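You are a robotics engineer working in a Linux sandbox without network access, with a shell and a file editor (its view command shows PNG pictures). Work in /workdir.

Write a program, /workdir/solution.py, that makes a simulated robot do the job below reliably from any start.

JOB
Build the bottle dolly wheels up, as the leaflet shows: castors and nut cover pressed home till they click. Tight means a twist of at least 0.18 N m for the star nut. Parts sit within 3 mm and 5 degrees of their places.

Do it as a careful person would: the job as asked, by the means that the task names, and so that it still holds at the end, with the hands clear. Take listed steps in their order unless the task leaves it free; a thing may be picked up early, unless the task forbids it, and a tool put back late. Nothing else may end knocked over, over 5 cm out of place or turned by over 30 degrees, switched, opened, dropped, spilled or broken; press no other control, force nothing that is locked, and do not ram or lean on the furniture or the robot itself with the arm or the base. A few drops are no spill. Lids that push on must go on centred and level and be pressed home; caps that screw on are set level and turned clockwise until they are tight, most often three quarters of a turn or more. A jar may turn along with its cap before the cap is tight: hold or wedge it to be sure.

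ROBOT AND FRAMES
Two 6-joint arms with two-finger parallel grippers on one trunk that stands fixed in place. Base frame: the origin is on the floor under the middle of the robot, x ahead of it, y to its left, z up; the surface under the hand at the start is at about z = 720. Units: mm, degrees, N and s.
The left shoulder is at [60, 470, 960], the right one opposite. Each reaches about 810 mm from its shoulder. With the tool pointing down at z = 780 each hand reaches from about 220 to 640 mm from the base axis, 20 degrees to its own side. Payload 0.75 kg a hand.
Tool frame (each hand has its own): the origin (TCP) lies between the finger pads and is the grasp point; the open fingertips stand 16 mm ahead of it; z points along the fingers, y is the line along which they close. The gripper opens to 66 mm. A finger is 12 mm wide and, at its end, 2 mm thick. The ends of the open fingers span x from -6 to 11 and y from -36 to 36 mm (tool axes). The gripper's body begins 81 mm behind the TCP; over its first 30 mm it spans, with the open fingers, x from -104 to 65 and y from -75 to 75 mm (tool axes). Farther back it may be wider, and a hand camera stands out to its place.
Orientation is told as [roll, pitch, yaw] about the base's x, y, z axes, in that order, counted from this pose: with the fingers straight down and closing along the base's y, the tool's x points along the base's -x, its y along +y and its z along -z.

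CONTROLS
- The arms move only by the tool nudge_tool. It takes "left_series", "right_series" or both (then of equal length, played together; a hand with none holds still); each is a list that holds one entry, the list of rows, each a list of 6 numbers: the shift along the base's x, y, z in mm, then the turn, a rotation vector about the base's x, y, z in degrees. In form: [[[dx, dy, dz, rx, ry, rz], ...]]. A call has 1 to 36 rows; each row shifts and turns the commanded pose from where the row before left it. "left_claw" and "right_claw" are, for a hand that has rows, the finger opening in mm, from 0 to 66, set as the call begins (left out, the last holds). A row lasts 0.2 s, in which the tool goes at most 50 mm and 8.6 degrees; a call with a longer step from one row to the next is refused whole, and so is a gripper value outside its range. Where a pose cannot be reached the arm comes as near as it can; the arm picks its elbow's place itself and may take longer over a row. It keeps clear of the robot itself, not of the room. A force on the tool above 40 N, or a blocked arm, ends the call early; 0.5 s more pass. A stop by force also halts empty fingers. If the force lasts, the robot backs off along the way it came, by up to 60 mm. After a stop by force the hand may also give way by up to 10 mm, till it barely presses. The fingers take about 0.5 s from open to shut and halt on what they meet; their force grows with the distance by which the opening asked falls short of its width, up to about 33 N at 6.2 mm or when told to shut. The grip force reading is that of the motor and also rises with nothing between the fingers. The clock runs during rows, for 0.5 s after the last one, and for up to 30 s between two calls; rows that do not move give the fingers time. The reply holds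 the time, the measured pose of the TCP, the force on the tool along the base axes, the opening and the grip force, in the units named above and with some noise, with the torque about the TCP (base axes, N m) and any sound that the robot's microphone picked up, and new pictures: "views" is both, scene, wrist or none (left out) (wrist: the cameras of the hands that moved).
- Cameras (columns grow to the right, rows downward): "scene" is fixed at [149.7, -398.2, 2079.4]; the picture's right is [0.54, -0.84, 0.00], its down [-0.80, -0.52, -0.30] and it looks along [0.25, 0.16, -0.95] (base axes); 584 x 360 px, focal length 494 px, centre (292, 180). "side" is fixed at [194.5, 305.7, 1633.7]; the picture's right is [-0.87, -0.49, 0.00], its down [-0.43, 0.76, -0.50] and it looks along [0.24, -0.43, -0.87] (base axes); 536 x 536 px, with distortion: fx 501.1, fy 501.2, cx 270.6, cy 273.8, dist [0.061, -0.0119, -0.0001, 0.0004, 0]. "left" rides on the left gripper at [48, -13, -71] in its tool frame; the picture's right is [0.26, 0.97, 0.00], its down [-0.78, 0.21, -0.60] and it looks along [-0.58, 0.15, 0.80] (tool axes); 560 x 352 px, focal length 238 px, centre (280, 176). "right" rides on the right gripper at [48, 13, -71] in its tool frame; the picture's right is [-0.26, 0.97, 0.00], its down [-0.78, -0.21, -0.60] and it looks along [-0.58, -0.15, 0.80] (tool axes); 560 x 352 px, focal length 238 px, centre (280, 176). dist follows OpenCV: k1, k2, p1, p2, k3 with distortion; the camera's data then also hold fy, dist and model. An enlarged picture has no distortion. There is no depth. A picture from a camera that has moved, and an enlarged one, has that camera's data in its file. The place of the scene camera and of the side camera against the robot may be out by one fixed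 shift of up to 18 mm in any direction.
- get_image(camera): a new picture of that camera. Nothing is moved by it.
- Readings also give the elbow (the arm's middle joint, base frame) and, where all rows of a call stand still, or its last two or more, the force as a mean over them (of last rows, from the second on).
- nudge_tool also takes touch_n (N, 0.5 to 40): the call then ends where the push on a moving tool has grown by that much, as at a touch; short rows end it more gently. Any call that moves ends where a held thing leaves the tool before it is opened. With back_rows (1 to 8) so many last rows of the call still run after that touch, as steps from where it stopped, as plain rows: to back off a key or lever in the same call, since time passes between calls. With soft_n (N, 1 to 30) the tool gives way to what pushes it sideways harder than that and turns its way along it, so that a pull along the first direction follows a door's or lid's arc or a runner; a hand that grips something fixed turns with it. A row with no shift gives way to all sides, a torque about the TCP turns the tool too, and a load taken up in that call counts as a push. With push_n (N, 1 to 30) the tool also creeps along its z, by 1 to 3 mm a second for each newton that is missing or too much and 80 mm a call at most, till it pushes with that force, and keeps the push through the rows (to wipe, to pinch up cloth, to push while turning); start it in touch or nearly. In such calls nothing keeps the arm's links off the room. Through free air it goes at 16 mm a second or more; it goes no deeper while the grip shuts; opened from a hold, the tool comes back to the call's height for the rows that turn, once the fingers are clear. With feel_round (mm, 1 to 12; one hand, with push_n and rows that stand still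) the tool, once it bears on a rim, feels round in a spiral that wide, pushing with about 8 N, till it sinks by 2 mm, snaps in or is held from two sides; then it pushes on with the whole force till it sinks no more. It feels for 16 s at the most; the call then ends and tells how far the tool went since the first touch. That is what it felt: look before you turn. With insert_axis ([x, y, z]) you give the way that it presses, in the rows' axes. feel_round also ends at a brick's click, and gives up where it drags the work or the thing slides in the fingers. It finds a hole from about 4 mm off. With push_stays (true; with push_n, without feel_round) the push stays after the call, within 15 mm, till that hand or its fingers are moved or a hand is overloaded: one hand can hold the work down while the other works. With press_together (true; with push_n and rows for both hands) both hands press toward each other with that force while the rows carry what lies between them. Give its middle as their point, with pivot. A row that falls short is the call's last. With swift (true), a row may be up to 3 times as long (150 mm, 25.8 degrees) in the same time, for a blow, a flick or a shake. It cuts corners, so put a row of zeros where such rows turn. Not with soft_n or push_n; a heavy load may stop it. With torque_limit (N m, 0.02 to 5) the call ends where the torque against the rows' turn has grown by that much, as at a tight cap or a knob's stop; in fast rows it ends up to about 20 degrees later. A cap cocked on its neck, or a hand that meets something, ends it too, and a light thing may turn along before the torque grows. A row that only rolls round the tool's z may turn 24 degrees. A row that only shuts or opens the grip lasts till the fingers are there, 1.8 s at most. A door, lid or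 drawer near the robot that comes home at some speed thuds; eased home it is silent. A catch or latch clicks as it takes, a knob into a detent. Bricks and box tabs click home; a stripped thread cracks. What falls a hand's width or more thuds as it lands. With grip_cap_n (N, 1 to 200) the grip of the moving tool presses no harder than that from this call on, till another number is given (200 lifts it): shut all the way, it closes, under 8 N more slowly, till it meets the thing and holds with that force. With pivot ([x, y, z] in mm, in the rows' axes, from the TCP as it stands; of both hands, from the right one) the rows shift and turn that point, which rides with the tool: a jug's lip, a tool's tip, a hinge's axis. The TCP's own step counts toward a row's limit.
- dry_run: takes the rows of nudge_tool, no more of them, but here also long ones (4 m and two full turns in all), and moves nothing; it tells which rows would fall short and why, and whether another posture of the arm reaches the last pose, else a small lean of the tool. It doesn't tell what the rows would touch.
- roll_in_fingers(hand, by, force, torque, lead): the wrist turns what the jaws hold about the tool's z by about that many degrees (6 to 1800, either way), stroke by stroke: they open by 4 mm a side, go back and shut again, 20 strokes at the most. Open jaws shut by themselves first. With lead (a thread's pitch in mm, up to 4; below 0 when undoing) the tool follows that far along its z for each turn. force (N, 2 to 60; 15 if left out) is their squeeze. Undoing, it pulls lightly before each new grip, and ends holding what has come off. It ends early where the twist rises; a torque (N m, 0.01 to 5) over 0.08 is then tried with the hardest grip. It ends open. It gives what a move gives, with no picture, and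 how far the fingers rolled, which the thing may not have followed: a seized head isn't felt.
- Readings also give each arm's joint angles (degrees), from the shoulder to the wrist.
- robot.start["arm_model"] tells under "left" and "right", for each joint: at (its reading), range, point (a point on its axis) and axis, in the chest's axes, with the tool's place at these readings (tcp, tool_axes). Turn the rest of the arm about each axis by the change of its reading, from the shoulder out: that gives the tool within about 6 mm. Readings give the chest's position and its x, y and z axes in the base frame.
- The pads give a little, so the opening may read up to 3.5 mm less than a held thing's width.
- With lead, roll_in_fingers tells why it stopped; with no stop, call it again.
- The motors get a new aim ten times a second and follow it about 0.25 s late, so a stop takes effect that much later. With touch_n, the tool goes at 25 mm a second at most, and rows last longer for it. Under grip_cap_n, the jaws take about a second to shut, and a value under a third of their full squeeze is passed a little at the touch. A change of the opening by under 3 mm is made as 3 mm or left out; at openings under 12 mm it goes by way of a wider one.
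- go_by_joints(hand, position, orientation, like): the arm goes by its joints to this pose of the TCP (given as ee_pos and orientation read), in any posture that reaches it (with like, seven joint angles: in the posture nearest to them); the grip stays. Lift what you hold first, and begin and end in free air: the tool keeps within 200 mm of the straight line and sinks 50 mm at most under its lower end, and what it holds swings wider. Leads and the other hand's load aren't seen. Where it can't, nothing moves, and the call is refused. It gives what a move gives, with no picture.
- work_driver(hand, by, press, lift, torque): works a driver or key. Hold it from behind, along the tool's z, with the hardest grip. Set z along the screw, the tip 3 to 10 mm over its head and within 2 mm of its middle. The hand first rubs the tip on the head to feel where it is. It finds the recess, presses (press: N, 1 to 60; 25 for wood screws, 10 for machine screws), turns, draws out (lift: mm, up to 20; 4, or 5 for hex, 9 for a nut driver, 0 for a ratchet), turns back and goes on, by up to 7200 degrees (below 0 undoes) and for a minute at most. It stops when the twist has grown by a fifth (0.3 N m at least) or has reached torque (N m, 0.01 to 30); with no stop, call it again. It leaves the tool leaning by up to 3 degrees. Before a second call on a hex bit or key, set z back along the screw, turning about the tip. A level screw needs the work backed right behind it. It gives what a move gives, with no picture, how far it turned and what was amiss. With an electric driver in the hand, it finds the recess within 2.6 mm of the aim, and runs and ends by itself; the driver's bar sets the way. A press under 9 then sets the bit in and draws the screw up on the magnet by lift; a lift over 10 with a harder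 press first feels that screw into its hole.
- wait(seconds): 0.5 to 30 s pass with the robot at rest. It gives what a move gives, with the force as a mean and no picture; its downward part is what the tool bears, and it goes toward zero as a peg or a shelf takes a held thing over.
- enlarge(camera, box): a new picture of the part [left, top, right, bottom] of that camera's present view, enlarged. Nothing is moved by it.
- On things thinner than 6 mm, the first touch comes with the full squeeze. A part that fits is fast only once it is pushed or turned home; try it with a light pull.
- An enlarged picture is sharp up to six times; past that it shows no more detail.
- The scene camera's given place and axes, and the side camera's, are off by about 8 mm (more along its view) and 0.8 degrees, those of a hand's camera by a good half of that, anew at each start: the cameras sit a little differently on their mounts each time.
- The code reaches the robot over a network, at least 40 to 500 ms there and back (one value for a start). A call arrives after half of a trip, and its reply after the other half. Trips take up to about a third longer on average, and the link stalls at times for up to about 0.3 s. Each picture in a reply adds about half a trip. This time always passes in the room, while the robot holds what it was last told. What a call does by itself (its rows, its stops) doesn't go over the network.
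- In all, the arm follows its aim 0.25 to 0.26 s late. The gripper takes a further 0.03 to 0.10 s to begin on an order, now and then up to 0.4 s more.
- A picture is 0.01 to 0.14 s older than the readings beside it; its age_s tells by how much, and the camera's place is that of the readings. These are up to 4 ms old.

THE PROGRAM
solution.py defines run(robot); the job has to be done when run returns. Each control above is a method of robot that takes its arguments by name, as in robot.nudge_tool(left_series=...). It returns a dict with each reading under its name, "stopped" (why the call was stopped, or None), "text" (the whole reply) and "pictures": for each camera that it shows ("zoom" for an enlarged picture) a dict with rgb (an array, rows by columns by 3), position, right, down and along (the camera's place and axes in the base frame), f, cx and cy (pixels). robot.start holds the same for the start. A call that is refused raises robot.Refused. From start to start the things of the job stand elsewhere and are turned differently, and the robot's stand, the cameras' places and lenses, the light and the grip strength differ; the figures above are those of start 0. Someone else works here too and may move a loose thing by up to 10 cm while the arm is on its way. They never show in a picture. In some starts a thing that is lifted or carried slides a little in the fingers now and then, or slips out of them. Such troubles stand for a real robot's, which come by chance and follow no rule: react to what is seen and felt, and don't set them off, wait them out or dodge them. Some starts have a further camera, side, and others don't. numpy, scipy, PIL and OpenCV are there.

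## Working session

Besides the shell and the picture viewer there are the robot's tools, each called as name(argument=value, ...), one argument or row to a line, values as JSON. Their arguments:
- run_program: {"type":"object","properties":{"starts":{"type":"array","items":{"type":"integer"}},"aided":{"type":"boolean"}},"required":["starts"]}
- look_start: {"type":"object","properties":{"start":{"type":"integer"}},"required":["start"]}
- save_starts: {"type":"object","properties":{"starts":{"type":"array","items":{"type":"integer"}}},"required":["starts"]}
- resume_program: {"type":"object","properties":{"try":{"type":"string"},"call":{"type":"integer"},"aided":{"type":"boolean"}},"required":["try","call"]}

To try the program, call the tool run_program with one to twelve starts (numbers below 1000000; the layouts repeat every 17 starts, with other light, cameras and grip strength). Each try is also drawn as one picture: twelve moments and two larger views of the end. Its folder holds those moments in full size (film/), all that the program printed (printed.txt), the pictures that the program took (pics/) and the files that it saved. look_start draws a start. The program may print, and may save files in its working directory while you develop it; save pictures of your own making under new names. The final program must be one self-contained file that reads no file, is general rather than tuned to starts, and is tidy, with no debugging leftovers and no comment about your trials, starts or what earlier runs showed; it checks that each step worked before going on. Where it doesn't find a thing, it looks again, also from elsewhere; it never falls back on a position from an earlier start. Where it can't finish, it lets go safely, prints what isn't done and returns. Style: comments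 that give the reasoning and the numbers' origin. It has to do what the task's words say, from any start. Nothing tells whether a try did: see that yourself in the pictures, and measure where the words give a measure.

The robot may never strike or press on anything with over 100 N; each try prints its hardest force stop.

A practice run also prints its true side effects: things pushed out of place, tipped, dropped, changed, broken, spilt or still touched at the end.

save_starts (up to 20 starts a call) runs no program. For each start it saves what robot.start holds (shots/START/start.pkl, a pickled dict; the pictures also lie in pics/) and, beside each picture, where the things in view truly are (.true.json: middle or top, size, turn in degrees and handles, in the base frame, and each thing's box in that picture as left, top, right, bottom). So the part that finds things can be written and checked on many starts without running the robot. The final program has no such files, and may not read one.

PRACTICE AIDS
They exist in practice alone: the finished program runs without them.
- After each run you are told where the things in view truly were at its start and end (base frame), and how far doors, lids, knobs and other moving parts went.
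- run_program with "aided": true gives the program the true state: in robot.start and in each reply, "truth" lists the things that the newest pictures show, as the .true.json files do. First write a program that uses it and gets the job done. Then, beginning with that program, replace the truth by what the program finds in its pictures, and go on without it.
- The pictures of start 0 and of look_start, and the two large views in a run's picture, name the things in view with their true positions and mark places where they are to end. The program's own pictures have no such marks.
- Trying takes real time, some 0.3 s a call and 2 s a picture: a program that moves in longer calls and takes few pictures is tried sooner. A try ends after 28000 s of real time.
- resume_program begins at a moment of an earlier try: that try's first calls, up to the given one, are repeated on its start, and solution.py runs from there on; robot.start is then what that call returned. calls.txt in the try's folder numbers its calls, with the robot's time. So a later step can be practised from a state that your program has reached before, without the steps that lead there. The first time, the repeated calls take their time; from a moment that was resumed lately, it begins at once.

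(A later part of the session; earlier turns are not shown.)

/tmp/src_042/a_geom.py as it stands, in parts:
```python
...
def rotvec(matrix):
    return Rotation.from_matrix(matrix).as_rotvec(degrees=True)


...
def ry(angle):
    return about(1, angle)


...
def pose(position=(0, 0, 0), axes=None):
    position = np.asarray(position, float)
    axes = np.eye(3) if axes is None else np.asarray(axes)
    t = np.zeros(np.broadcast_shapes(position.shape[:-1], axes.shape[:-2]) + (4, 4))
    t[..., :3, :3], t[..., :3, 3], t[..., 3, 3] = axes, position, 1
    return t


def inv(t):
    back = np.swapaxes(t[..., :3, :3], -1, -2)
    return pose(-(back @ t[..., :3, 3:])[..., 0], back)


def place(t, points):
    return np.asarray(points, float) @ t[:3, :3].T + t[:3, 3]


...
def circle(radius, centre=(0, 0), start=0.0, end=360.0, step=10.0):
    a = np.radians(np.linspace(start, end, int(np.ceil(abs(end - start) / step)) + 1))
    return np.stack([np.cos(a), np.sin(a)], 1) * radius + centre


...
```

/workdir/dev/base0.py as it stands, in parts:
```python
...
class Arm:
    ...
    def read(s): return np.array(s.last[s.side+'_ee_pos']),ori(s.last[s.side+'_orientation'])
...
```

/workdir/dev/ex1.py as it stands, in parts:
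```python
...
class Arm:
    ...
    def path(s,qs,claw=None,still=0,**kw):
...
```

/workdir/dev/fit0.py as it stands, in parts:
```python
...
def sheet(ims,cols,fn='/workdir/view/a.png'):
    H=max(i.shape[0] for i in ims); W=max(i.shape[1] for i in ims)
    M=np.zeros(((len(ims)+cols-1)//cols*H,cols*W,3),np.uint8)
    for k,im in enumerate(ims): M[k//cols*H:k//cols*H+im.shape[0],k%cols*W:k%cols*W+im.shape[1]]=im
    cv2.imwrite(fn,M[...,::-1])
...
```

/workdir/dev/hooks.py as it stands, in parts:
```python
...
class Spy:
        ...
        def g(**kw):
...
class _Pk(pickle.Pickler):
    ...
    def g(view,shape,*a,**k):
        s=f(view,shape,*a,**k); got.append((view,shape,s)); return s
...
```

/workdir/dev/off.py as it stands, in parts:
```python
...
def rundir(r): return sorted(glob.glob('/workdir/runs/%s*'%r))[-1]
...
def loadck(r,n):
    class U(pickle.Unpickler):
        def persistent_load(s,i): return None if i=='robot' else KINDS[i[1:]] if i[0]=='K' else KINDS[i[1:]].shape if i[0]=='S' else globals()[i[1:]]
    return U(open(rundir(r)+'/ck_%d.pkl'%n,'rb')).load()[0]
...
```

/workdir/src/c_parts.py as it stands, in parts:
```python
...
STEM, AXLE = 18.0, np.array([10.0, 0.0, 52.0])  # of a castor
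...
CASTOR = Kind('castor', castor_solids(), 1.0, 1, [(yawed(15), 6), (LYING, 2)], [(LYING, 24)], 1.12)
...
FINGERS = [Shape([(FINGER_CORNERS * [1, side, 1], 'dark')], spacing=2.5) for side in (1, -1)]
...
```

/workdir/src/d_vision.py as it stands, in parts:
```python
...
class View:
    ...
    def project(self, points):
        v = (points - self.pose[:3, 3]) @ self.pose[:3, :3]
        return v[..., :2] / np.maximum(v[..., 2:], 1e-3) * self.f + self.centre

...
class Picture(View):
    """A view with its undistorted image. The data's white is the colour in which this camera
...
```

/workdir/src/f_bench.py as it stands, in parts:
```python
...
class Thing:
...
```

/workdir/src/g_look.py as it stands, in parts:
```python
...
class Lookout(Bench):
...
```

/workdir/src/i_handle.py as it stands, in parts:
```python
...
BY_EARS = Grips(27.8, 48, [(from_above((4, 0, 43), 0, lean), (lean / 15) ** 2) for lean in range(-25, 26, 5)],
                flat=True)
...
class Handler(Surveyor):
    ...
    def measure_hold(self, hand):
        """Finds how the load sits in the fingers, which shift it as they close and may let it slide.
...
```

run_program(
  starts=[94,68,79,89,99,73,97,84],
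  aided=true,
)

```text
start 94: the program ran to its end; ended at 251 s after 162 calls; force stops 0; side effects: wd castor3 is still touched; picture: runs/048_start94/film.png
truly, at the start (base frame, mm): dolly hub middle [562.0, -89.0, 745.0], turned -49.0 degrees; dolly arm middle [428.0, 228.0, 736.0], turned -84.0 degrees; dolly arm middle [484.0, 234.0, 736.0], turned -84.0 degrees; dolly arm middle [540.0, 239.0, 736.0], turned -84.0 degrees; dolly arm middle [595.0, 245.0, 736.0], turned -84.0 degrees; dolly arm middle [651.0, 250.0, 736.0], turned -84.0 degrees; clamp plate middle [430.0, -319.0, 731.0], turned -95.0 degrees; star nut middle [384.0, -429.0, 734.0], turned -16.0 degrees; nut cover middle [457.0, -437.0, 729.0], turned 34.0 degrees; castor middle [544.0, -307.0, 755.0], turned -5.0 degrees; castor middle [539.0, -369.0, 755.0], turned -5.0 degrees; castor middle [534.0, -430.0, 755.0], turned -5.0 degrees; castor middle [660.0, -312.0, 747.0], turned 178.0 degrees; castor middle [606.0, -406.0, 755.0], turned -5.0 degrees; second castor wheel middle [546.0, -369.0, 778.0], turned to 0.0 degrees (shut 0.0, open 360.0); third castor wheel middle [541.0, -431.0, 778.0], turned to 0.0 degrees (shut 0.0, open 360.0)
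truly, at the end (base frame, mm): dolly hub middle [458.0, -71.0, 745.0], turned -19.0 degrees; dolly arm middle [428.0, 228.0, 736.0], turned -84.0 degrees; dolly arm middle [484.0, 234.0, 736.0], turned -84.0 degrees; dolly arm middle [540.0, 239.0, 736.0], turned -84.0 degrees; dolly arm middle [595.0, 245.0, 736.0], turned -84.0 degrees; dolly arm middle [651.0, 250.0, 736.0], turned -84.0 degrees; clamp plate middle [430.0, -318.0, 731.0], turned -95.0 degrees; star nut middle [382.0, -428.0, 734.0], turned -16.0 degrees; nut cover middle [456.0, -436.0, 729.0], turned 34.0 degrees; castor middle [544.0, -307.0, 755.0], turned -5.0 degrees; castor middle [538.0, -368.0, 755.0], turned -5.0 degrees; castor middle [438.0, -362.0, 742.0], turned -90.0 degrees; castor middle [398.0, 88.0, 823.0], turned -15.0 degrees; castor middle [605.0, -406.0, 755.0], turned -5.0 degrees; fourth castor wheel middle [383.0, 90.0, 842.0], turned to -6.7 degrees (shut 0.0, open 360.0); dolly arm tray middle [539.0, 241.0, 726.0], turned -84.0 degrees
truly, parts that move: second castor wheel turns from 0 (shut) to 360 (open) degrees: 0 at the start, 0 to 0 on the way, -0 at the end; third castor wheel turns from 0 (shut) to 360 (open) degrees: 0 at the start, -33.7 to 0 on the way, -33.7 at the end; first castor wheel turns from 0 (shut) to 360 (open) degrees: -0 at the start, -0 to -0 on the way, 0 at the end; fourth castor wheel turns from 0 (shut) to 360 (open) degrees: -7 at the start, -7 to -6.7 on the way, -6.7 at the end
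r 12
l 0

start 68: the program ran to its end; ended at 292 s after 181 calls; force stops 0; side effects: wd castor1 is still touched; picture: runs/048_start68/film.png
truly, at the start (base frame, mm): dolly hub middle [528.0, -112.0, 745.0], turned -108.0 degrees; dolly arm middle [408.0, 231.0, 736.0], turned -97.0 degrees; dolly arm middle [464.0, 225.0, 736.0], turned -97.0 degrees; dolly arm middle [520.0, 218.0, 736.0], turned -97.0 degrees; dolly arm middle [575.0, 212.0, 736.0], turned -97.0 degrees; dolly arm middle [631.0, 205.0, 736.0], turned -97.0 degrees; clamp plate middle [430.0, -355.0, 731.0], turned -90.0 degrees; star nut middle [395.0, -455.0, 734.0], turned -90.0 degrees; nut cover middle [465.0, -455.0, 729.0], turned -90.0 degrees; castor middle [543.0, -333.0, 755.0], turned 0.0 degrees; castor middle [530.0, -545.0, 734.0], turned -107.0 degrees; castor middle [543.0, -457.0, 755.0], turned 0.0 degrees; castor middle [693.0, -314.0, 734.0], turned -131.0 degrees; castor middle [640.0, -463.0, 755.0], turned 155.0 degrees; third castor wheel middle [550.0, -457.0, 778.0], turned to 0.0 degrees (shut 0.0, open 360.0); first castor wheel middle [550.0, -333.0, 778.0], turned to -0.0 degrees (shut 0.0, open 360.0)
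truly, at the end (base frame, mm): dolly hub middle [468.0, -92.0, 745.0], turned -123.0 degrees; dolly arm middle [408.0, 231.0, 736.0], turned -97.0 degrees; dolly arm middle [464.0, 225.0, 736.0], turned -97.0 degrees; dolly arm middle [520.0, 218.0, 736.0], turned -97.0 degrees; dolly arm middle [575.0, 212.0, 736.0], turned -97.0 degrees; dolly arm middle [631.0, 205.0, 736.0], turned -97.0 degrees; clamp plate middle [429.0, -354.0, 731.0], turned -90.0 degrees; star nut middle [393.0, -454.0, 734.0], turned -90.0 degrees; nut cover middle [463.0, -455.0, 729.0], turned -90.0 degrees; castor middle [542.0, -333.0, 755.0], turned 0.0 degrees; castor middle [262.0, 22.0, 822.0], turned 168.0 degrees; castor middle [445.0, -384.0, 745.0], turned -152.0 degrees; castor middle [693.0, -314.0, 734.0], turned -131.0 degrees; castor middle [639.0, -463.0, 755.0], turned 155.0 degrees; second castor wheel middle [268.0, 34.0, 841.0], turned to -3.5 degrees (shut 0.0, open 360.0); dolly arm tray middle [520.0, 220.0, 726.0], turned -97.0 degrees
truly, parts that move: third castor wheel turns from 0 (shut) to 360 (open) degrees: 0 at the start, -30 to 0 on the way, -30 at the end; first castor wheel turns from 0 (shut) to 360 (open) degrees: -0 at the start, -0 to -0 on the way, 0 at the end; second castor wheel turns from 0 (shut) to 360 (open) degrees: 0 at the start, -3.5 to 0 on the way, -3.5 at the end; fourth castor wheel turns from 0 (shut) to 360 (open) degrees: -18.9 at the start, -18.9 to -18.9 on the way, -18.9 at the end; fifth castor wheel turns from 0 (shut) to 360 (open) degrees: -0.1 at the start, -0.1 to -0.1 on the way, -0.1 at the end
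r 12
l 0

start 79: the program ran to its end; ended at 223 s after 167 calls; force stops 0; side effects: none; picture: runs/048_start79/film.png
truly, at the start (base frame, mm): dolly hub middle [529.0, 5.0, 745.0], turned -128.0 degrees; dolly arm middle [400.0, 242.0, 736.0], turned -91.0 degrees; dolly arm middle [456.0, 241.0, 736.0], turned -91.0 degrees; dolly arm middle [512.0, 240.0, 736.0], turned -91.0 degrees; dolly arm middle [568.0, 239.0, 736.0], turned -91.0 degrees; dolly arm middle [624.0, 239.0, 736.0], turned -91.0 degrees; clamp plate middle [397.0, -300.0, 731.0], turned -90.0 degrees; star nut middle [363.0, -401.0, 734.0], turned -90.0 degrees; nut cover middle [433.0, -400.0, 729.0], turned -90.0 degrees; castor middle [509.0, -277.0, 755.0], turned 0.0 degrees; castor middle [510.0, -339.0, 755.0], turned 0.0 degrees; castor middle [510.0, -401.0, 755.0], turned 0.0 degrees; castor middle [580.0, -308.0, 755.0], turned 0.0 degrees; castor middle [638.0, -365.0, 739.0], turned 18.0 degrees; first castor wheel middle [517.0, -277.0, 778.0], turned to 0.0 degrees (shut 0.0, open 360.0); second castor wheel middle [517.0, -339.0, 778.0], turned to 0.0 degrees (shut 0.0, open 360.0)
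truly, at the end (base frame, mm): dolly hub middle [438.0, -59.0, 745.0], turned -94.0 degrees; dolly arm middle [400.0, 242.0, 736.0], turned -91.0 degrees; dolly arm middle [456.0, 241.0, 736.0], turned -91.0 degrees; dolly arm middle [512.0, 240.0, 736.0], turned -91.0 degrees; dolly arm middle [568.0, 239.0, 736.0], turned -91.0 degrees; dolly arm middle [624.0, 239.0, 736.0], turned -91.0 degrees; clamp plate middle [395.0, -299.0, 731.0], turned -90.0 degrees; star nut middle [361.0, -400.0, 734.0], turned -90.0 degrees; nut cover middle [431.0, -410.0, 729.0], turned -94.0 degrees; castor middle [508.0, -277.0, 755.0], turned 0.0 degrees; castor middle [508.0, -339.0, 755.0], turned 0.0 degrees; castor middle [428.0, -356.0, 742.0], turned -65.0 degrees; castor middle [578.0, -308.0, 755.0], turned 0.0 degrees; castor middle [635.0, -365.0, 739.0], turned 18.0 degrees; fourth castor wheel middle [585.0, -308.0, 778.0], turned to 0.0 degrees (shut 0.0, open 360.0); fifth castor wheel middle [659.0, -364.0, 739.0], turned to -3.1 degrees (shut 0.0, open 360.0)
truly, parts that move: first castor wheel turns from 0 (shut) to 360 (open) degrees: 0 at the start, 0 to 0 on the way, 0 at the end; second castor wheel turns from 0 (shut) to 360 (open) degrees: 0 at the start, 0 to 0 on the way, 0 at the end; fourth castor wheel turns from 0 (shut) to 360 (open) degrees: 0 at the start, 0 to 0 on the way, 0 at the end; third castor wheel turns from 0 (shut) to 360 (open) degrees: -0 at the start, -49.4 to 0.5 on the way, -49.4 at the end; fifth castor wheel turns from 0 (shut) to 360 (open) degrees: -3.1 at the start, -3.1 to -3.1 on the way, -3.1 at the end
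r 12
c the right hand finds no grip on the castor

start 89: the program ran to its end; ended at 458 s after 253 calls; force stops 0; side effects: wd castor4 is still touched; picture: runs/048_start89/film.png
truly, at the start (base frame, mm): dolly hub middle [422.0, -16.0, 745.0], turned -73.0 degrees; dolly arm middle [308.0, 286.0, 736.0], turned -94.0 degrees; dolly arm middle [364.0, 282.0, 736.0], turned -94.0 degrees; dolly arm middle [420.0, 279.0, 736.0], turned -94.0 degrees; dolly arm middle [476.0, 275.0, 736.0], turned -94.0 degrees; dolly arm middle [532.0, 271.0, 736.0], turned -94.0 degrees; clamp plate middle [306.0, -299.0, 731.0], turned -126.0 degrees; star nut middle [293.0, -427.0, 734.0], turned -177.0 degrees; nut cover middle [350.0, -409.0, 729.0], turned -89.0 degrees; castor middle [538.0, -228.0, 742.0], turned 120.0 degrees; castor middle [426.0, -347.0, 755.0], turned 1.0 degrees; castor middle [528.0, -513.0, 735.0], turned -163.0 degrees; castor middle [525.0, -315.0, 753.0], turned -180.0 degrees; castor middle [563.0, -360.0, 736.0], turned -52.0 degrees; second castor wheel middle [433.0, -347.0, 778.0], turned to -0.0 degrees (shut 0.0, open 360.0); fourth castor wheel middle [513.0, -317.0, 773.0], turned to -0.0 degrees (shut 0.0, open 360.0)
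truly, at the end (base frame, mm): dolly hub middle [360.0, 1.0, 745.0], turned -73.0 degrees; dolly arm middle [308.0, 286.0, 736.0], turned -94.0 degrees; dolly arm middle [364.0, 282.0, 736.0], turned -94.0 degrees; dolly arm middle [420.0, 279.0, 736.0], turned -94.0 degrees; dolly arm middle [476.0, 275.0, 736.0], turned -94.0 degrees; dolly arm middle [532.0, 271.0, 736.0], turned -94.0 degrees; clamp plate middle [303.0, -302.0, 731.0], turned -126.0 degrees; star nut middle [293.0, -427.0, 734.0], turned -177.0 degrees; nut cover middle [349.0, -408.0, 729.0], turned -89.0 degrees; castor middle [536.0, -225.0, 740.0], turned 111.0 degrees; castor middle [422.0, -349.0, 755.0], turned -120.0 degrees; castor middle [339.0, -279.0, 742.0], turned 36.0 degrees; castor middle [526.0, -315.0, 753.0], turned -179.0 degrees; castor middle [406.0, 76.0, 815.0], turned 7.0 degrees; fifth castor wheel middle [412.0, 97.0, 823.0], turned to -27.7 degrees (shut 0.0, open 360.0); dolly arm tray middle [420.0, 280.0, 726.0], turned -94.0 degrees
truly, parts that move: second castor wheel turns from 0 (shut) to 360 (open) degrees: -0 at the start, -0.7 to -0 on the way, 0 at the end; fourth castor wheel turns from 0 (shut) to 360 (open) degrees: -0 at the start, -0 to -0 on the way, -0 at the end; third castor wheel turns from 0 (shut) to 360 (open) degrees: 2.9 at the start, 2.9 to 68.6 on the way, 68.6 at the end; first castor wheel turns from 0 (shut) to 360 (open) degrees: -6.5 at the start, -14.3 to -6.5 on the way, -14.3 at the end; fifth castor wheel turns from 0 (shut) to 360 (open) degrees: -28.4 at the start, -28.4 to -27.7 on the way, -27.7 at the end
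r 12
l 0

start 99: the program ran to its end; ended at 268 s after 154 calls; force stops 0; side effects: none; picture: runs/048_start99/film.png
truly, at the start (base frame, mm): dolly hub middle [434.0, 57.0, 745.0], turned 112.0 degrees; dolly arm middle [340.0, 331.0, 736.0], turned -95.0 degrees; dolly arm middle [395.0, 326.0, 736.0], turned -95.0 degrees; dolly arm middle [451.0, 321.0, 736.0], turned -95.0 degrees; dolly arm middle [507.0, 316.0, 736.0], turned -95.0 degrees; dolly arm middle [563.0, 311.0, 736.0], turned -95.0 degrees; clamp plate middle [379.0, -236.0, 731.0], turned -91.0 degrees; star nut middle [343.0, -336.0, 734.0], turned -91.0 degrees; nut cover middle [430.0, -352.0, 729.0], turned 141.0 degrees; castor middle [492.0, -216.0, 755.0], turned -1.0 degrees; castor middle [491.0, -278.0, 755.0], turned -1.0 degrees; castor middle [490.0, -340.0, 755.0], turned -1.0 degrees; castor middle [562.0, -248.0, 755.0], turned -1.0 degrees; castor middle [561.0, -310.0, 755.0], turned -1.0 degrees; first castor wheel middle [500.0, -216.0, 778.0], turned to 0.0 degrees (shut 0.0, open 360.0); second castor wheel middle [499.0, -278.0, 778.0], turned to 0.0 degrees (shut 0.0, open 360.0)
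truly, at the end (base frame, mm): dolly hub middle [400.0, -17.0, 745.0], turned 126.0 degrees; dolly arm middle [340.0, 331.0, 736.0], turned -95.0 degrees; dolly arm middle [395.0, 326.0, 736.0], turned -95.0 degrees; dolly arm middle [451.0, 321.0, 736.0], turned -95.0 degrees; dolly arm middle [507.0, 316.0, 736.0], turned -95.0 degrees; dolly arm middle [563.0, 311.0, 736.0], turned -95.0 degrees; clamp plate middle [381.0, -236.0, 731.0], turned -91.0 degrees; star nut middle [344.0, -336.0, 734.0], turned -91.0 degrees; nut cover middle [431.0, -352.0, 729.0], turned 141.0 degrees; castor middle [494.0, -215.0, 755.0], turned -1.0 degrees; castor middle [493.0, -277.0, 755.0], turned -1.0 degrees; castor middle [488.0, -341.0, 755.0], turned -115.0 degrees; castor middle [563.0, -247.0, 755.0], turned -1.0 degrees; castor middle [562.0, -309.0, 755.0], turned -1.0 degrees; cabinet top panel middle [384.0, -815.0, 740.0], turned -94.0 degrees
truly, parts that move: first castor wheel turns from 0 (shut) to 360 (open) degrees: 0 at the start, 0 to 0 on the way, 0 at the end; second castor wheel turns from 0 (shut) to 360 (open) degrees: 0 at the start, 0 to 0 on the way, 0 at the end; fourth castor wheel turns from 0 (shut) to 360 (open) degrees: 0 at the start, 0 to 0 on the way, 0 at the end; third castor wheel turns from 0 (shut) to 360 (open) degrees: 0 at the start, 0 to 1.2 on the way, 1.2 at the end
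r 12
c list index out of range

start 73: the program ran to its end; ended at 386 s after 225 calls; force stops 3, the hardest at 41 N; side effects: wd castor1 is still touched; picture: runs/048_start73/film.png
truly, at the start (base frame, mm): dolly hub middle [462.0, -37.0, 745.0], turned 20.0 degrees; dolly arm middle [341.0, 169.0, 736.0], turned -73.0 degrees; dolly arm middle [394.0, 185.0, 736.0], turned -73.0 degrees; dolly arm middle [448.0, 201.0, 736.0], turned -73.0 degrees; dolly arm middle [502.0, 217.0, 736.0], turned -73.0 degrees; dolly arm middle [555.0, 233.0, 736.0], turned -73.0 degrees; clamp plate middle [324.0, -252.0, 731.0], turned -98.0 degrees; star nut middle [258.0, -338.0, 734.0], turned 78.0 degrees; nut cover middle [345.0, -356.0, 729.0], turned -98.0 degrees; castor middle [439.0, -246.0, 755.0], turned -8.0 degrees; castor middle [584.0, -280.0, 734.0], turned -85.0 degrees; castor middle [421.0, -369.0, 755.0], turned -8.0 degrees; castor middle [504.0, -286.0, 755.0], turned -8.0 degrees; castor middle [523.0, -351.0, 755.0], turned 144.0 degrees; third castor wheel middle [428.0, -370.0, 778.0], turned to 0.0 degrees (shut 0.0, open 360.0); fifth castor wheel middle [519.0, -347.0, 778.0], turned to -0.0 degrees (shut 0.0, open 360.0)
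truly, at the end (base frame, mm): dolly hub middle [441.0, -60.0, 745.0], turned 5.0 degrees; dolly arm middle [341.0, 169.0, 736.0], turned -73.0 degrees; dolly arm middle [394.0, 185.0, 736.0], turned -73.0 degrees; dolly arm middle [448.0, 201.0, 736.0], turned -73.0 degrees; dolly arm middle [502.0, 217.0, 736.0], turned -73.0 degrees; dolly arm middle [555.0, 233.0, 736.0], turned -73.0 degrees; clamp plate middle [290.0, -247.0, 731.0], turned -99.0 degrees; star nut middle [224.0, -333.0, 734.0], turned 78.0 degrees; nut cover middle [310.0, -352.0, 729.0], turned -99.0 degrees; castor middle [405.0, -243.0, 755.0], turned -9.0 degrees; castor middle [323.0, -51.0, 819.0], turned -2.0 degrees; castor middle [384.0, -367.0, 755.0], turned -91.0 degrees; castor middle [469.0, -284.0, 755.0], turned -9.0 degrees; castor middle [533.0, -321.0, 735.0], turned 102.0 degrees; second castor wheel middle [333.0, -31.0, 827.0], turned to 5.1 degrees (shut 0.0, open 360.0); first castor wheel middle [412.0, -244.0, 778.0], turned to 0.0 degrees (shut 0.0, open 360.0)
truly, parts that move: third castor wheel turns from 0 (shut) to 360 (open) degrees: 0 at the start, -0.6 to 0.2 on the way, 0.2 at the end; fifth castor wheel turns from 0 (shut) to 360 (open) degrees: -0 at the start, -5.6 to 11.4 on the way, 11.4 at the end; first castor wheel turns from 0 (shut) to 360 (open) degrees: -0 at the start, -0 to -0 on the way, 0 at the end; fourth castor wheel turns from 0 (shut) to 360 (open) degrees: 0 at the start, 0 to 0 on the way, 0 at the end; second castor wheel turns from 0 (shut) to 360 (open) degrees: 5.6 at the start, 5.1 to 5.6 on the way, 5.1 at the end
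r 12
r 12
r 12
l 0

start 97: the program ran to its end; ended at 263 s after 141 calls; force stops 0; side effects: none; picture: runs/048_start97/film.png
truly, at the start (base frame, mm): dolly hub middle [290.0, -71.0, 745.0], turned -131.0 degrees; dolly arm middle [229.0, 232.0, 736.0], turned -106.0 degrees; dolly arm middle [282.0, 217.0, 736.0], turned -106.0 degrees; dolly arm middle [336.0, 201.0, 736.0], turned -106.0 degrees; dolly arm middle [390.0, 185.0, 736.0], turned -106.0 degrees; dolly arm middle [444.0, 170.0, 736.0], turned -106.0 degrees; clamp plate middle [234.0, -345.0, 731.0], turned -3.0 degrees; star nut middle [195.0, -455.0, 734.0], turned -90.0 degrees; nut cover middle [271.0, -430.0, 729.0], turned -60.0 degrees; castor middle [343.0, -333.0, 755.0], turned 0.0 degrees; castor middle [477.0, -456.0, 737.0], turned 157.0 degrees; castor middle [343.0, -457.0, 755.0], turned 0.0 degrees; castor middle [451.0, -307.0, 745.0], turned -50.0 degrees; castor middle [413.0, -426.0, 755.0], turned 0.0 degrees; fifth castor wheel middle [420.0, -426.0, 778.0], turned to -0.0 degrees (shut 0.0, open 360.0); third castor wheel middle [350.0, -457.0, 778.0], turned to -0.0 degrees (shut 0.0, open 360.0)
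truly, at the end (base frame, mm): dolly hub middle [365.0, -92.0, 745.0], turned -131.0 degrees; dolly arm middle [229.0, 232.0, 736.0], turned -106.0 degrees; dolly arm middle [282.0, 217.0, 736.0], turned -106.0 degrees; dolly arm middle [336.0, 201.0, 736.0], turned -106.0 degrees; dolly arm middle [390.0, 185.0, 736.0], turned -106.0 degrees; dolly arm middle [444.0, 170.0, 736.0], turned -106.0 degrees; clamp plate middle [232.0, -345.0, 731.0], turned -3.0 degrees; star nut middle [192.0, -454.0, 734.0], turned -90.0 degrees; nut cover middle [269.0, -430.0, 729.0], turned -60.0 degrees; castor middle [341.0, -333.0, 755.0], turned -1.0 degrees; castor middle [477.0, -456.0, 737.0], turned 157.0 degrees; castor middle [340.0, -457.0, 755.0], turned 0.0 degrees; castor middle [449.0, -308.0, 745.0], turned -51.0 degrees; castor middle [406.0, -429.0, 755.0], turned -152.0 degrees; third castor wheel middle [347.0, -457.0, 778.0], turned to 0.0 degrees (shut 0.0, open 360.0); fifth castor wheel middle [399.0, -432.0, 778.0], turned to -0.9 degrees (shut 0.0, open 360.0)
truly, parts that move: fifth castor wheel turns from 0 (shut) to 360 (open) degrees: -0 at the start, -0.9 to -0 on the way, -0.9 at the end; third castor wheel turns from 0 (shut) to 360 (open) degrees: -0 at the start, -0 to -0 on the way, 0 at the end; first castor wheel turns from 0 (shut) to 360 (open) degrees: -0 at the start, -0 to -0 on the way, 0 at the end; fourth castor wheel turns from 0 (shut) to 360 (open) degrees: -5.3 at the start, -5.3 to -5.2 on the way, -5.2 at the end
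r 12
c the right hand finds no grip on the castor

start 84: the program ran to its end; ended at 256 s after 170 calls; force stops 0; side effects: wd castor0 is still touched; picture: runs/048_start84/film.png
truly, at the start (base frame, mm): dolly hub middle [559.0, -48.0, 745.0], turned 154.0 degrees; dolly arm middle [389.0, 227.0, 736.0], turned -91.0 degrees; dolly arm middle [444.0, 226.0, 736.0], turned -91.0 degrees; dolly arm middle [500.0, 224.0, 736.0], turned -91.0 degrees; dolly arm middle [556.0, 223.0, 736.0], turned -91.0 degrees; dolly arm middle [612.0, 222.0, 736.0], turned -91.0 degrees; clamp plate middle [453.0, -313.0, 731.0], turned 94.0 degrees; star nut middle [395.0, -423.0, 734.0], turned -90.0 degrees; nut cover middle [494.0, -416.0, 729.0], turned 82.0 degrees; castor middle [368.0, -361.0, 739.0], turned -20.0 degrees; castor middle [542.0, -362.0, 755.0], turned 0.0 degrees; castor middle [542.0, -424.0, 755.0], turned 0.0 degrees; castor middle [674.0, -306.0, 740.0], turned -59.0 degrees; castor middle [612.0, -393.0, 755.0], turned 0.0 degrees; first castor wheel middle [367.0, -384.0, 739.0], turned to 1.3 degrees (shut 0.0, open 360.0); second castor wheel middle [549.0, -362.0, 778.0], turned to -0.0 degrees (shut 0.0, open 360.0)
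truly, at the end (base frame, mm): dolly hub middle [460.0, -73.0, 745.0], turned -161.0 degrees; dolly arm middle [389.0, 227.0, 736.0], turned -91.0 degrees; dolly arm middle [444.0, 226.0, 736.0], turned -91.0 degrees; dolly arm middle [500.0, 224.0, 736.0], turned -91.0 degrees; dolly arm middle [556.0, 223.0, 736.0], turned -91.0 degrees; dolly arm middle [612.0, 222.0, 736.0], turned -91.0 degrees; clamp plate middle [451.0, -312.0, 731.0], turned 93.0 degrees; star nut middle [393.0, -423.0, 734.0], turned -90.0 degrees; nut cover middle [493.0, -415.0, 729.0], turned 82.0 degrees; castor middle [423.0, 56.0, 832.0], turned -176.0 degrees; castor middle [540.0, -362.0, 755.0], turned 0.0 degrees; castor middle [430.0, -365.0, 742.0], turned 128.0 degrees; castor middle [673.0, -305.0, 738.0], turned -60.0 degrees; castor middle [610.0, -392.0, 755.0], turned 0.0 degrees; first castor wheel middle [417.0, 66.0, 852.0], turned to 2.8 degrees (shut 0.0, open 360.0); dolly arm tray middle [501.0, 226.0, 726.0], turned -91.0 degrees
truly, parts that move: first castor wheel turns from 0 (shut) to 360 (open) degrees: 1.3 at the start, 1.3 to 2.8 on the way, 2.8 at the end; second castor wheel turns from 0 (shut) to 360 (open) degrees: -0 at the start, -0 to -0 on the way, 0 at the end; fourth castor wheel turns from 0 (shut) to 360 (open) degrees: -14.8 at the start, -14.8 to -14.8 on the way, -14.8 at the end; third castor wheel turns from 0 (shut) to 360 (open) degrees: -0 at the start, -17.5 to 0.2 on the way, -17.1 at the end
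r 12
l 0
```

```bash
cd /workdir; grep -nE 'SETBACK|TEXT|withdraw|put_down' runs/048_start73/dev.log | cut -c1-150; grep -E 'SETBACK' runs/048_start89/dev.log | cut -c1-150; ls -la data
```

```text
69:[61 106] > put_down right
142:[135 226] > withdraw right
143:[135 226] > put_down right
147:[138 233] TEXT stops so far: 1, the hardest at 40 N
148:[138 233] TEXT stopped in row 4 (right hand): the force on the tool passed its limit at 40 N (the readings are from after the stop); the commanded
151:[138 233] SETBACK the right hand was stopped: stopped in row 4 (right hand): the force on the tool passed its limit at 40 N (the readings are from
152:[139 242] TEXT stops so far: 1, the hardest at 40 N
154:[140 244] TEXT stops so far: 1, the hardest at 40 N
156:[142 246] TEXT stops so far: 1, the hardest at 40 N
158:[144 248] TEXT stops so far: 1, the hardest at 40 N
160:[146 250] TEXT stops so far: 1, the hardest at 40 N
162:[148 253] TEXT stops so far: 1, the hardest at 40 N
164:[150 255] TEXT stops so far: 1, the hardest at 40 N
166:[152 258] TEXT stops so far: 1, the hardest at 40 N
168:[154 260] TEXT stops so far: 1, the hardest at 40 N
170:[156 263] TEXT stops so far: 1, the hardest at 40 N
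172:[158 265] TEXT stops so far: 1, the hardest at 40 N
174:[160 268] TEXT stops so far: 1, the hardest at 40 N
176:[162 270] TEXT stops so far: 1, the hardest at 40 N
179:[163 270] > withdraw right
180:[163 270] > put_down right
181:[164 273] TEXT stops so far: 1, the hardest at 40 N
183:[165 276] TEXT stops so far: 2, the hardest at 40 N
184:[165 276] TEXT stopped in row 8 (right hand): the force on the tool passed its limit at 40 N (the readings are from after the stop); the commanded
186:[165 276] SETBACK the right hand was stopped: stopped in row 8 (right hand): the force on the tool passed its limit at 40 N (the readings are from
187:[165 276] > withdraw right
188:[165 276] > put_down right
189:[166 277] TEXT stops so far: 2, the hardest at 40 N
191:[167 279] TEXT stops so far: 2, the hardest at 40 N
194:[168 281] TEXT stops so far: 3, the hardest at 41 N
195:[168 281] TEXT stopped in row 5 (right hand): the force on the tool passed its limit at 41 N (the readings are from after the stop); the commanded
198:[168 281] SETBACK the right hand was stopped: stopped in row 5 (right hand): the force on the tool passed its limit at 41 N (the readings are from
199:[169 290] TEXT stops so far: 3, the hardest at 41 N
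201:[170 292] TEXT stops so far: 3, the hardest at 41 N
203:[172 294] TEXT stops so far: 3, the hardest at 41 N
205:[174 296] TEXT stops so far: 3, the hardest at 41 N
207:[176 298] TEXT stops so far: 3, the hardest at 41 N
209:[178 300] TEXT stops so far: 3, the hardest at 41 N
211:[180 302] TEXT stops so far: 3, the hardest at 41 N
213:[182 305] TEXT stops so far: 3, the hardest at 41 N
215:[184 307] TEXT stops so far: 3, the hardest at 41 N
217:[186 310] TEXT stops so far: 3, the hardest at 41 N
219:[188 312] TEXT stops so far: 3, the hardest at 41 N
221:[190 315] TEXT stops so far: 3, the hardest at 41 N
223:[192 317] TEXT stops so far: 3, the hardest at 41 N
226:[193 317] > withdraw right
227:[193 317] > put_down right
228:[194 320] TEXT stops so far: 3, the hardest at 41 N
230:[195 323] TEXT stops so far: 3, the hardest at 41 N
232:[196 325] TEXT stops so far: 3, the hardest at 41 N
235:[197 327] TEXT stops so far: 3, the hardest at 41 N
239:[198 328] TEXT stops so far: 3, the hardest at 41 N
241:[199 330] TEXT stops so far: 3, the hardest at 41 N
243:[200 332] TEXT stops so far: 3, the hardest at 41 N
245:[201 335] TEXT stops so far: 3, the hardest at 41 N
250:[202 340] TEXT stops so far: 3, the hardest at 41 N
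255:[205 345] TEXT stops so far: 3, the hardest at 41 N
258:[207 348] TEXT stops so far: 3, the hardest at 41 N
260:[208 350] TEXT stops so far: 3, the hardest at 41 N
263:[209 352] TEXT stops so far: 3, the hardest at 41 N
266:[210 353] TEXT stops so far: 3, the hardest at 41 N
268:[211 355] TEXT stops so far: 3, the hardest at 41 N
274:[213 361] TEXT stops so far: 3, the hardest at 41 N
276:[214 366] TEXT stops so far: 3, the hardest at 41 N
279:[216 368] TEXT stops so far: 3, the hardest at 41 N
282:[218 371] TEXT stops so far: 3, the hardest at 41 N
284:[219 373] TEXT stops so far: 3, the hardest at 41 N
287:[220 376] TEXT stops so far: 3, the hardest at 41 N
290:[221 377] TEXT stops so far: 3, the hardest at 41 N
293:[222 379] TEXT stops so far: 3, the hardest at 41 N
295:[223 380] TEXT stops so far: 3, the hardest at 41 N
297:[224 382] TEXT stops so far: 3, the hardest at 41 N
299:[225 386] TEXT stops so far: 3, the hardest at 41 N
[171 283] SETBACK the fingers did not get round the castor
[179 296] SETBACK lost track of the castor
[220 389] SETBACK the fingers did not get round the castor
total 55580
drwxr-xr-x  2 agent agent    4096 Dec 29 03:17 .
drwxr-xr-x 10 agent agent    4096 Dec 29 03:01 ..
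-rw-r--r--  1 agent agent       5 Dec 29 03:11 68_l.pkl
-rw-r--r--  1 agent agent 7109303 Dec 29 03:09 68_r.pkl
-rw-r--r--  1 agent agent       5 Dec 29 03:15 73_l.pkl
-rw-r--r--  1 agent agent 7109303 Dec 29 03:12 73_r.pkl
-rw-r--r--  1 agent agent 7109303 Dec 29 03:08 79_r.pkl
-rw-r--r--  1 agent agent       5 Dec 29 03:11 84_l.pkl
-rw-r--r--  1 agent agent 7109303 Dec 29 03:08 84_r.pkl
-rw-r--r--  1 agent agent       5 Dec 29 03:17 89_l.pkl
-rw-r--r--  1 agent agent 7109303 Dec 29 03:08 89_r.pkl
-rw-r--r--  1 agent agent       5 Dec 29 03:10 94_l.pkl
-rw-r--r--  1 agent agent 7109303 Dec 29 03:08 94_r.pkl
-rw-r--r--  1 agent agent 7109303 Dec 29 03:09 97_r.pkl
-rw-r--r--  1 agent agent 7109303 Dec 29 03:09 99_r.pkl
```

```bash
cd /workdir; cat > dev/hd8.py <<'E'
exec(open('/workdir/dev/off.py').read())
Lookout.examine=_ex
DATA={os.path.basename(f)[:-4]:pickle.load(open(f,'rb')) for f in sorted(glob.glob('/workdir/data/*_[rl].pkl'))}
DATA={k:v for k,v in DATA.items() if v}
def picof(e): return Picture(e['data'],e['cam'],list(zip(FINGERS,e['fi'])))
b=loadck('048_start94',sorted(int(f.split('_')[-1][:-4]) for f in glob.glob(rundir('048_start94')+'/ck_*'))[0]); b.things=[]; b.in_the_way=lambda *a:[]
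class H(Hand):
    tool=None
    def __init__(s): pass
    def picture(s,p): return s.pic
h=H(); b.left=h
def measure(e,pitch=0,shift=(0,0,0)):
    h.hold=e['hold']@pose(AXLE+shift,ry(pitch))@pose(-AXLE); h.grips=BY_EARS; h.load=Thing(CASTOR,pose()); h.meant=e['meant']
    h.tool=e['tool']; h.pic=picof(e); h.load.pose=h.tool@h.hold
    ex=b.examine; got=[]
    b.examine=lambda *a,**k:(got.append(ex(*a,**k)),got[-1])[1]
    ok=b.measure_hold(h); del b.examine
    rel=inv(e['hold'])@h.hold
    return np.r_[rel[:3,3],rotvec(rel[:3,:3]),max(g.edges for g in got),ok]
if __name__=='__main__':
    for k,seq in DATA.items():
        R=np.array([measure(e) for e in seq])
        print(k,'pitch',R[:,4].round(1),'\n     tipx',R[:,0].round(1),'\n     e   ',R[:,6].round(2), 'y sd %.2f z sd %.2f'%(R[:,1].std(),R[:,2].std()))
E
time python3 dev/hd8.py
```

```text
68_r pitch [ 0.3  0.4  0.4 -4.5 -3.6 -3.6  4.   3.8  3.8  3.5  3.9  3.8] 
     tipx [ 0.5  0.3  0.3  5.8  4.9  4.9 -1.8 -1.7 -1.7 -1.4 -1.8 -1.7] 
     e    [0.62 0.66 0.67 0.63 0.64 0.68 0.69 0.7  0.68 0.68 0.7  0.67] y sd 0.14 z sd 0.81
73_r pitch [5.5 5.4 5.7 5.6 5.8 5.8 6.2 5.6 5.4 5.8 5.6 5.6] 
     tipx [-3.1 -2.9 -3.1 -3.1 -3.3 -3.4 -3.6 -3.2 -3.1 -3.3 -3.2 -3.2] 
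     e    [0.68 0.65 0.68 0.69 0.68 0.71 0.65 0.67 0.68 0.66 0.65 0.65] y sd 0.08 z sd 0.09
79_r pitch [-0.2  0.1  0.3 -0.1  0.1  0.1  0.3  0.1  0.1 -0.2  0.1 -0.2] 
     tipx [ 0.5  0.1  0.   0.4  0.2  0.2 -0.   0.1  0.2  0.5  0.1  0.4] 
     e    [0.69 0.7  0.7  0.71 0.74 0.75 0.7  0.72 0.71 0.73 0.69 0.69] y sd 0.06 z sd 0.05
84_r pitch [-0.2 -0.1  0.1 -0.   0.2 -0.1  0.3  0.2  0.  -0.   0.1 -0.2] 
     tipx [1.4 1.2 1.1 1.2 0.9 1.2 0.9 1.  1.2 1.2 1.  1.3] 
     e    [0.66 0.67 0.68 0.67 0.73 0.75 0.7  0.69 0.7  0.69 0.7  0.67] y sd 0.10 z sd 0.06
89_r pitch [-0.2  0.3  0.4  0.5  4.2  4.2  7.3  7.   6.9  6.9  7.   7. ] 
     tipx [ 0.6  0.1  0.1  0.1 -2.  -2.  -3.9 -3.7 -3.6 -3.6 -3.6 -3.6] 
     e    [0.68 0.69 0.71 0.69 0.74 0.78 0.71 0.72 0.72 0.74 0.71 0.69] y sd 0.07 z sd 1.64
94_r pitch [3.7 3.8 6.7 9.8 9.5 9.2 9.7 9.5 9.5 9.5 9.6 9.6] 
     tipx [-2.1 -2.3 -4.2 -6.2 -6.2 -6.  -6.3 -6.1 -6.1 -6.1 -6.1 -6. ] 
     e    [0.67 0.67 0.68 0.69 0.73 0.74 0.71 0.71 0.71 0.7  0.69 0.71] y sd 0.08 z sd 0.92
97_r pitch [0.3 0.5 0.4 0.4 0.7 0.5 0.7 0.7 0.5 0.4 0.6 0.5] 
     tipx [0.8 0.6 0.7 0.7 0.5 0.6 0.5 0.5 0.7 0.8 0.6 0.7] 
     e    [0.69 0.71 0.71 0.71 0.76 0.77 0.75 0.75 0.75 0.72 0.72 0.71] y sd 0.05 z sd 0.02
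99_r pitch [1.2 0.8 1.1 1.4 1.1 1.1 1.3 1.2 1.2 1.2 1.2 1.2] 
     tipx [-1.5 -1.4 -1.5 -1.6 -1.6 -1.5 -1.7 -1.7 -1.7 -1.6 -1.7 -1.5] 
     e    [0.67 0.62 0.68 0.67 0.72 0.73 0.67 0.67 0.71 0.72 0.66 0.65] y sd 0.05 z sd 0.06
real	0m9.963s
user	0m18.145s
sys	0m0.229s
```

```bash
cd /workdir; cat > dev/hd9.py <<'E'
__name__='x'; exec(open('/workdir/dev/hd8.py').read())
ims=[]
for k in sys.argv[1:]:
    for j,e in enumerate(DATA[k]):
        r=measure(e); T=h.tool@h.hold; p=h.pic
        u=p.project(place(T,[[-12,0,25]]))[0].astype(int)
        im=p.rgb.copy()
        for y in (-13.8,13.8):
            cv2.circle(im,tuple(p.project(place(T,[[-12,y,25]]))[0].round().astype(int)),1,(255,0,0),-1)
        im=cv2.copyMakeBorder(im,100,100,100,100,cv2.BORDER_CONSTANT)[u[1]+100-45:u[1]+100+45,u[0]+100-80:u[0]+100+80]
        im=cv2.resize(im,None,fx=1.75,fy=1.75,interpolation=cv2.INTER_CUBIC)
        cv2.putText(im,'%s %d p%.1f e%.2f'%(k,j,r[4],r[6]),(2,150),0,0.55,(255,255,0),1); ims.append(im)
sheet(ims,6)
E
python3 dev/hd9.py 68_r 94_r 73_r 99_r
```

```text
(no output)
```

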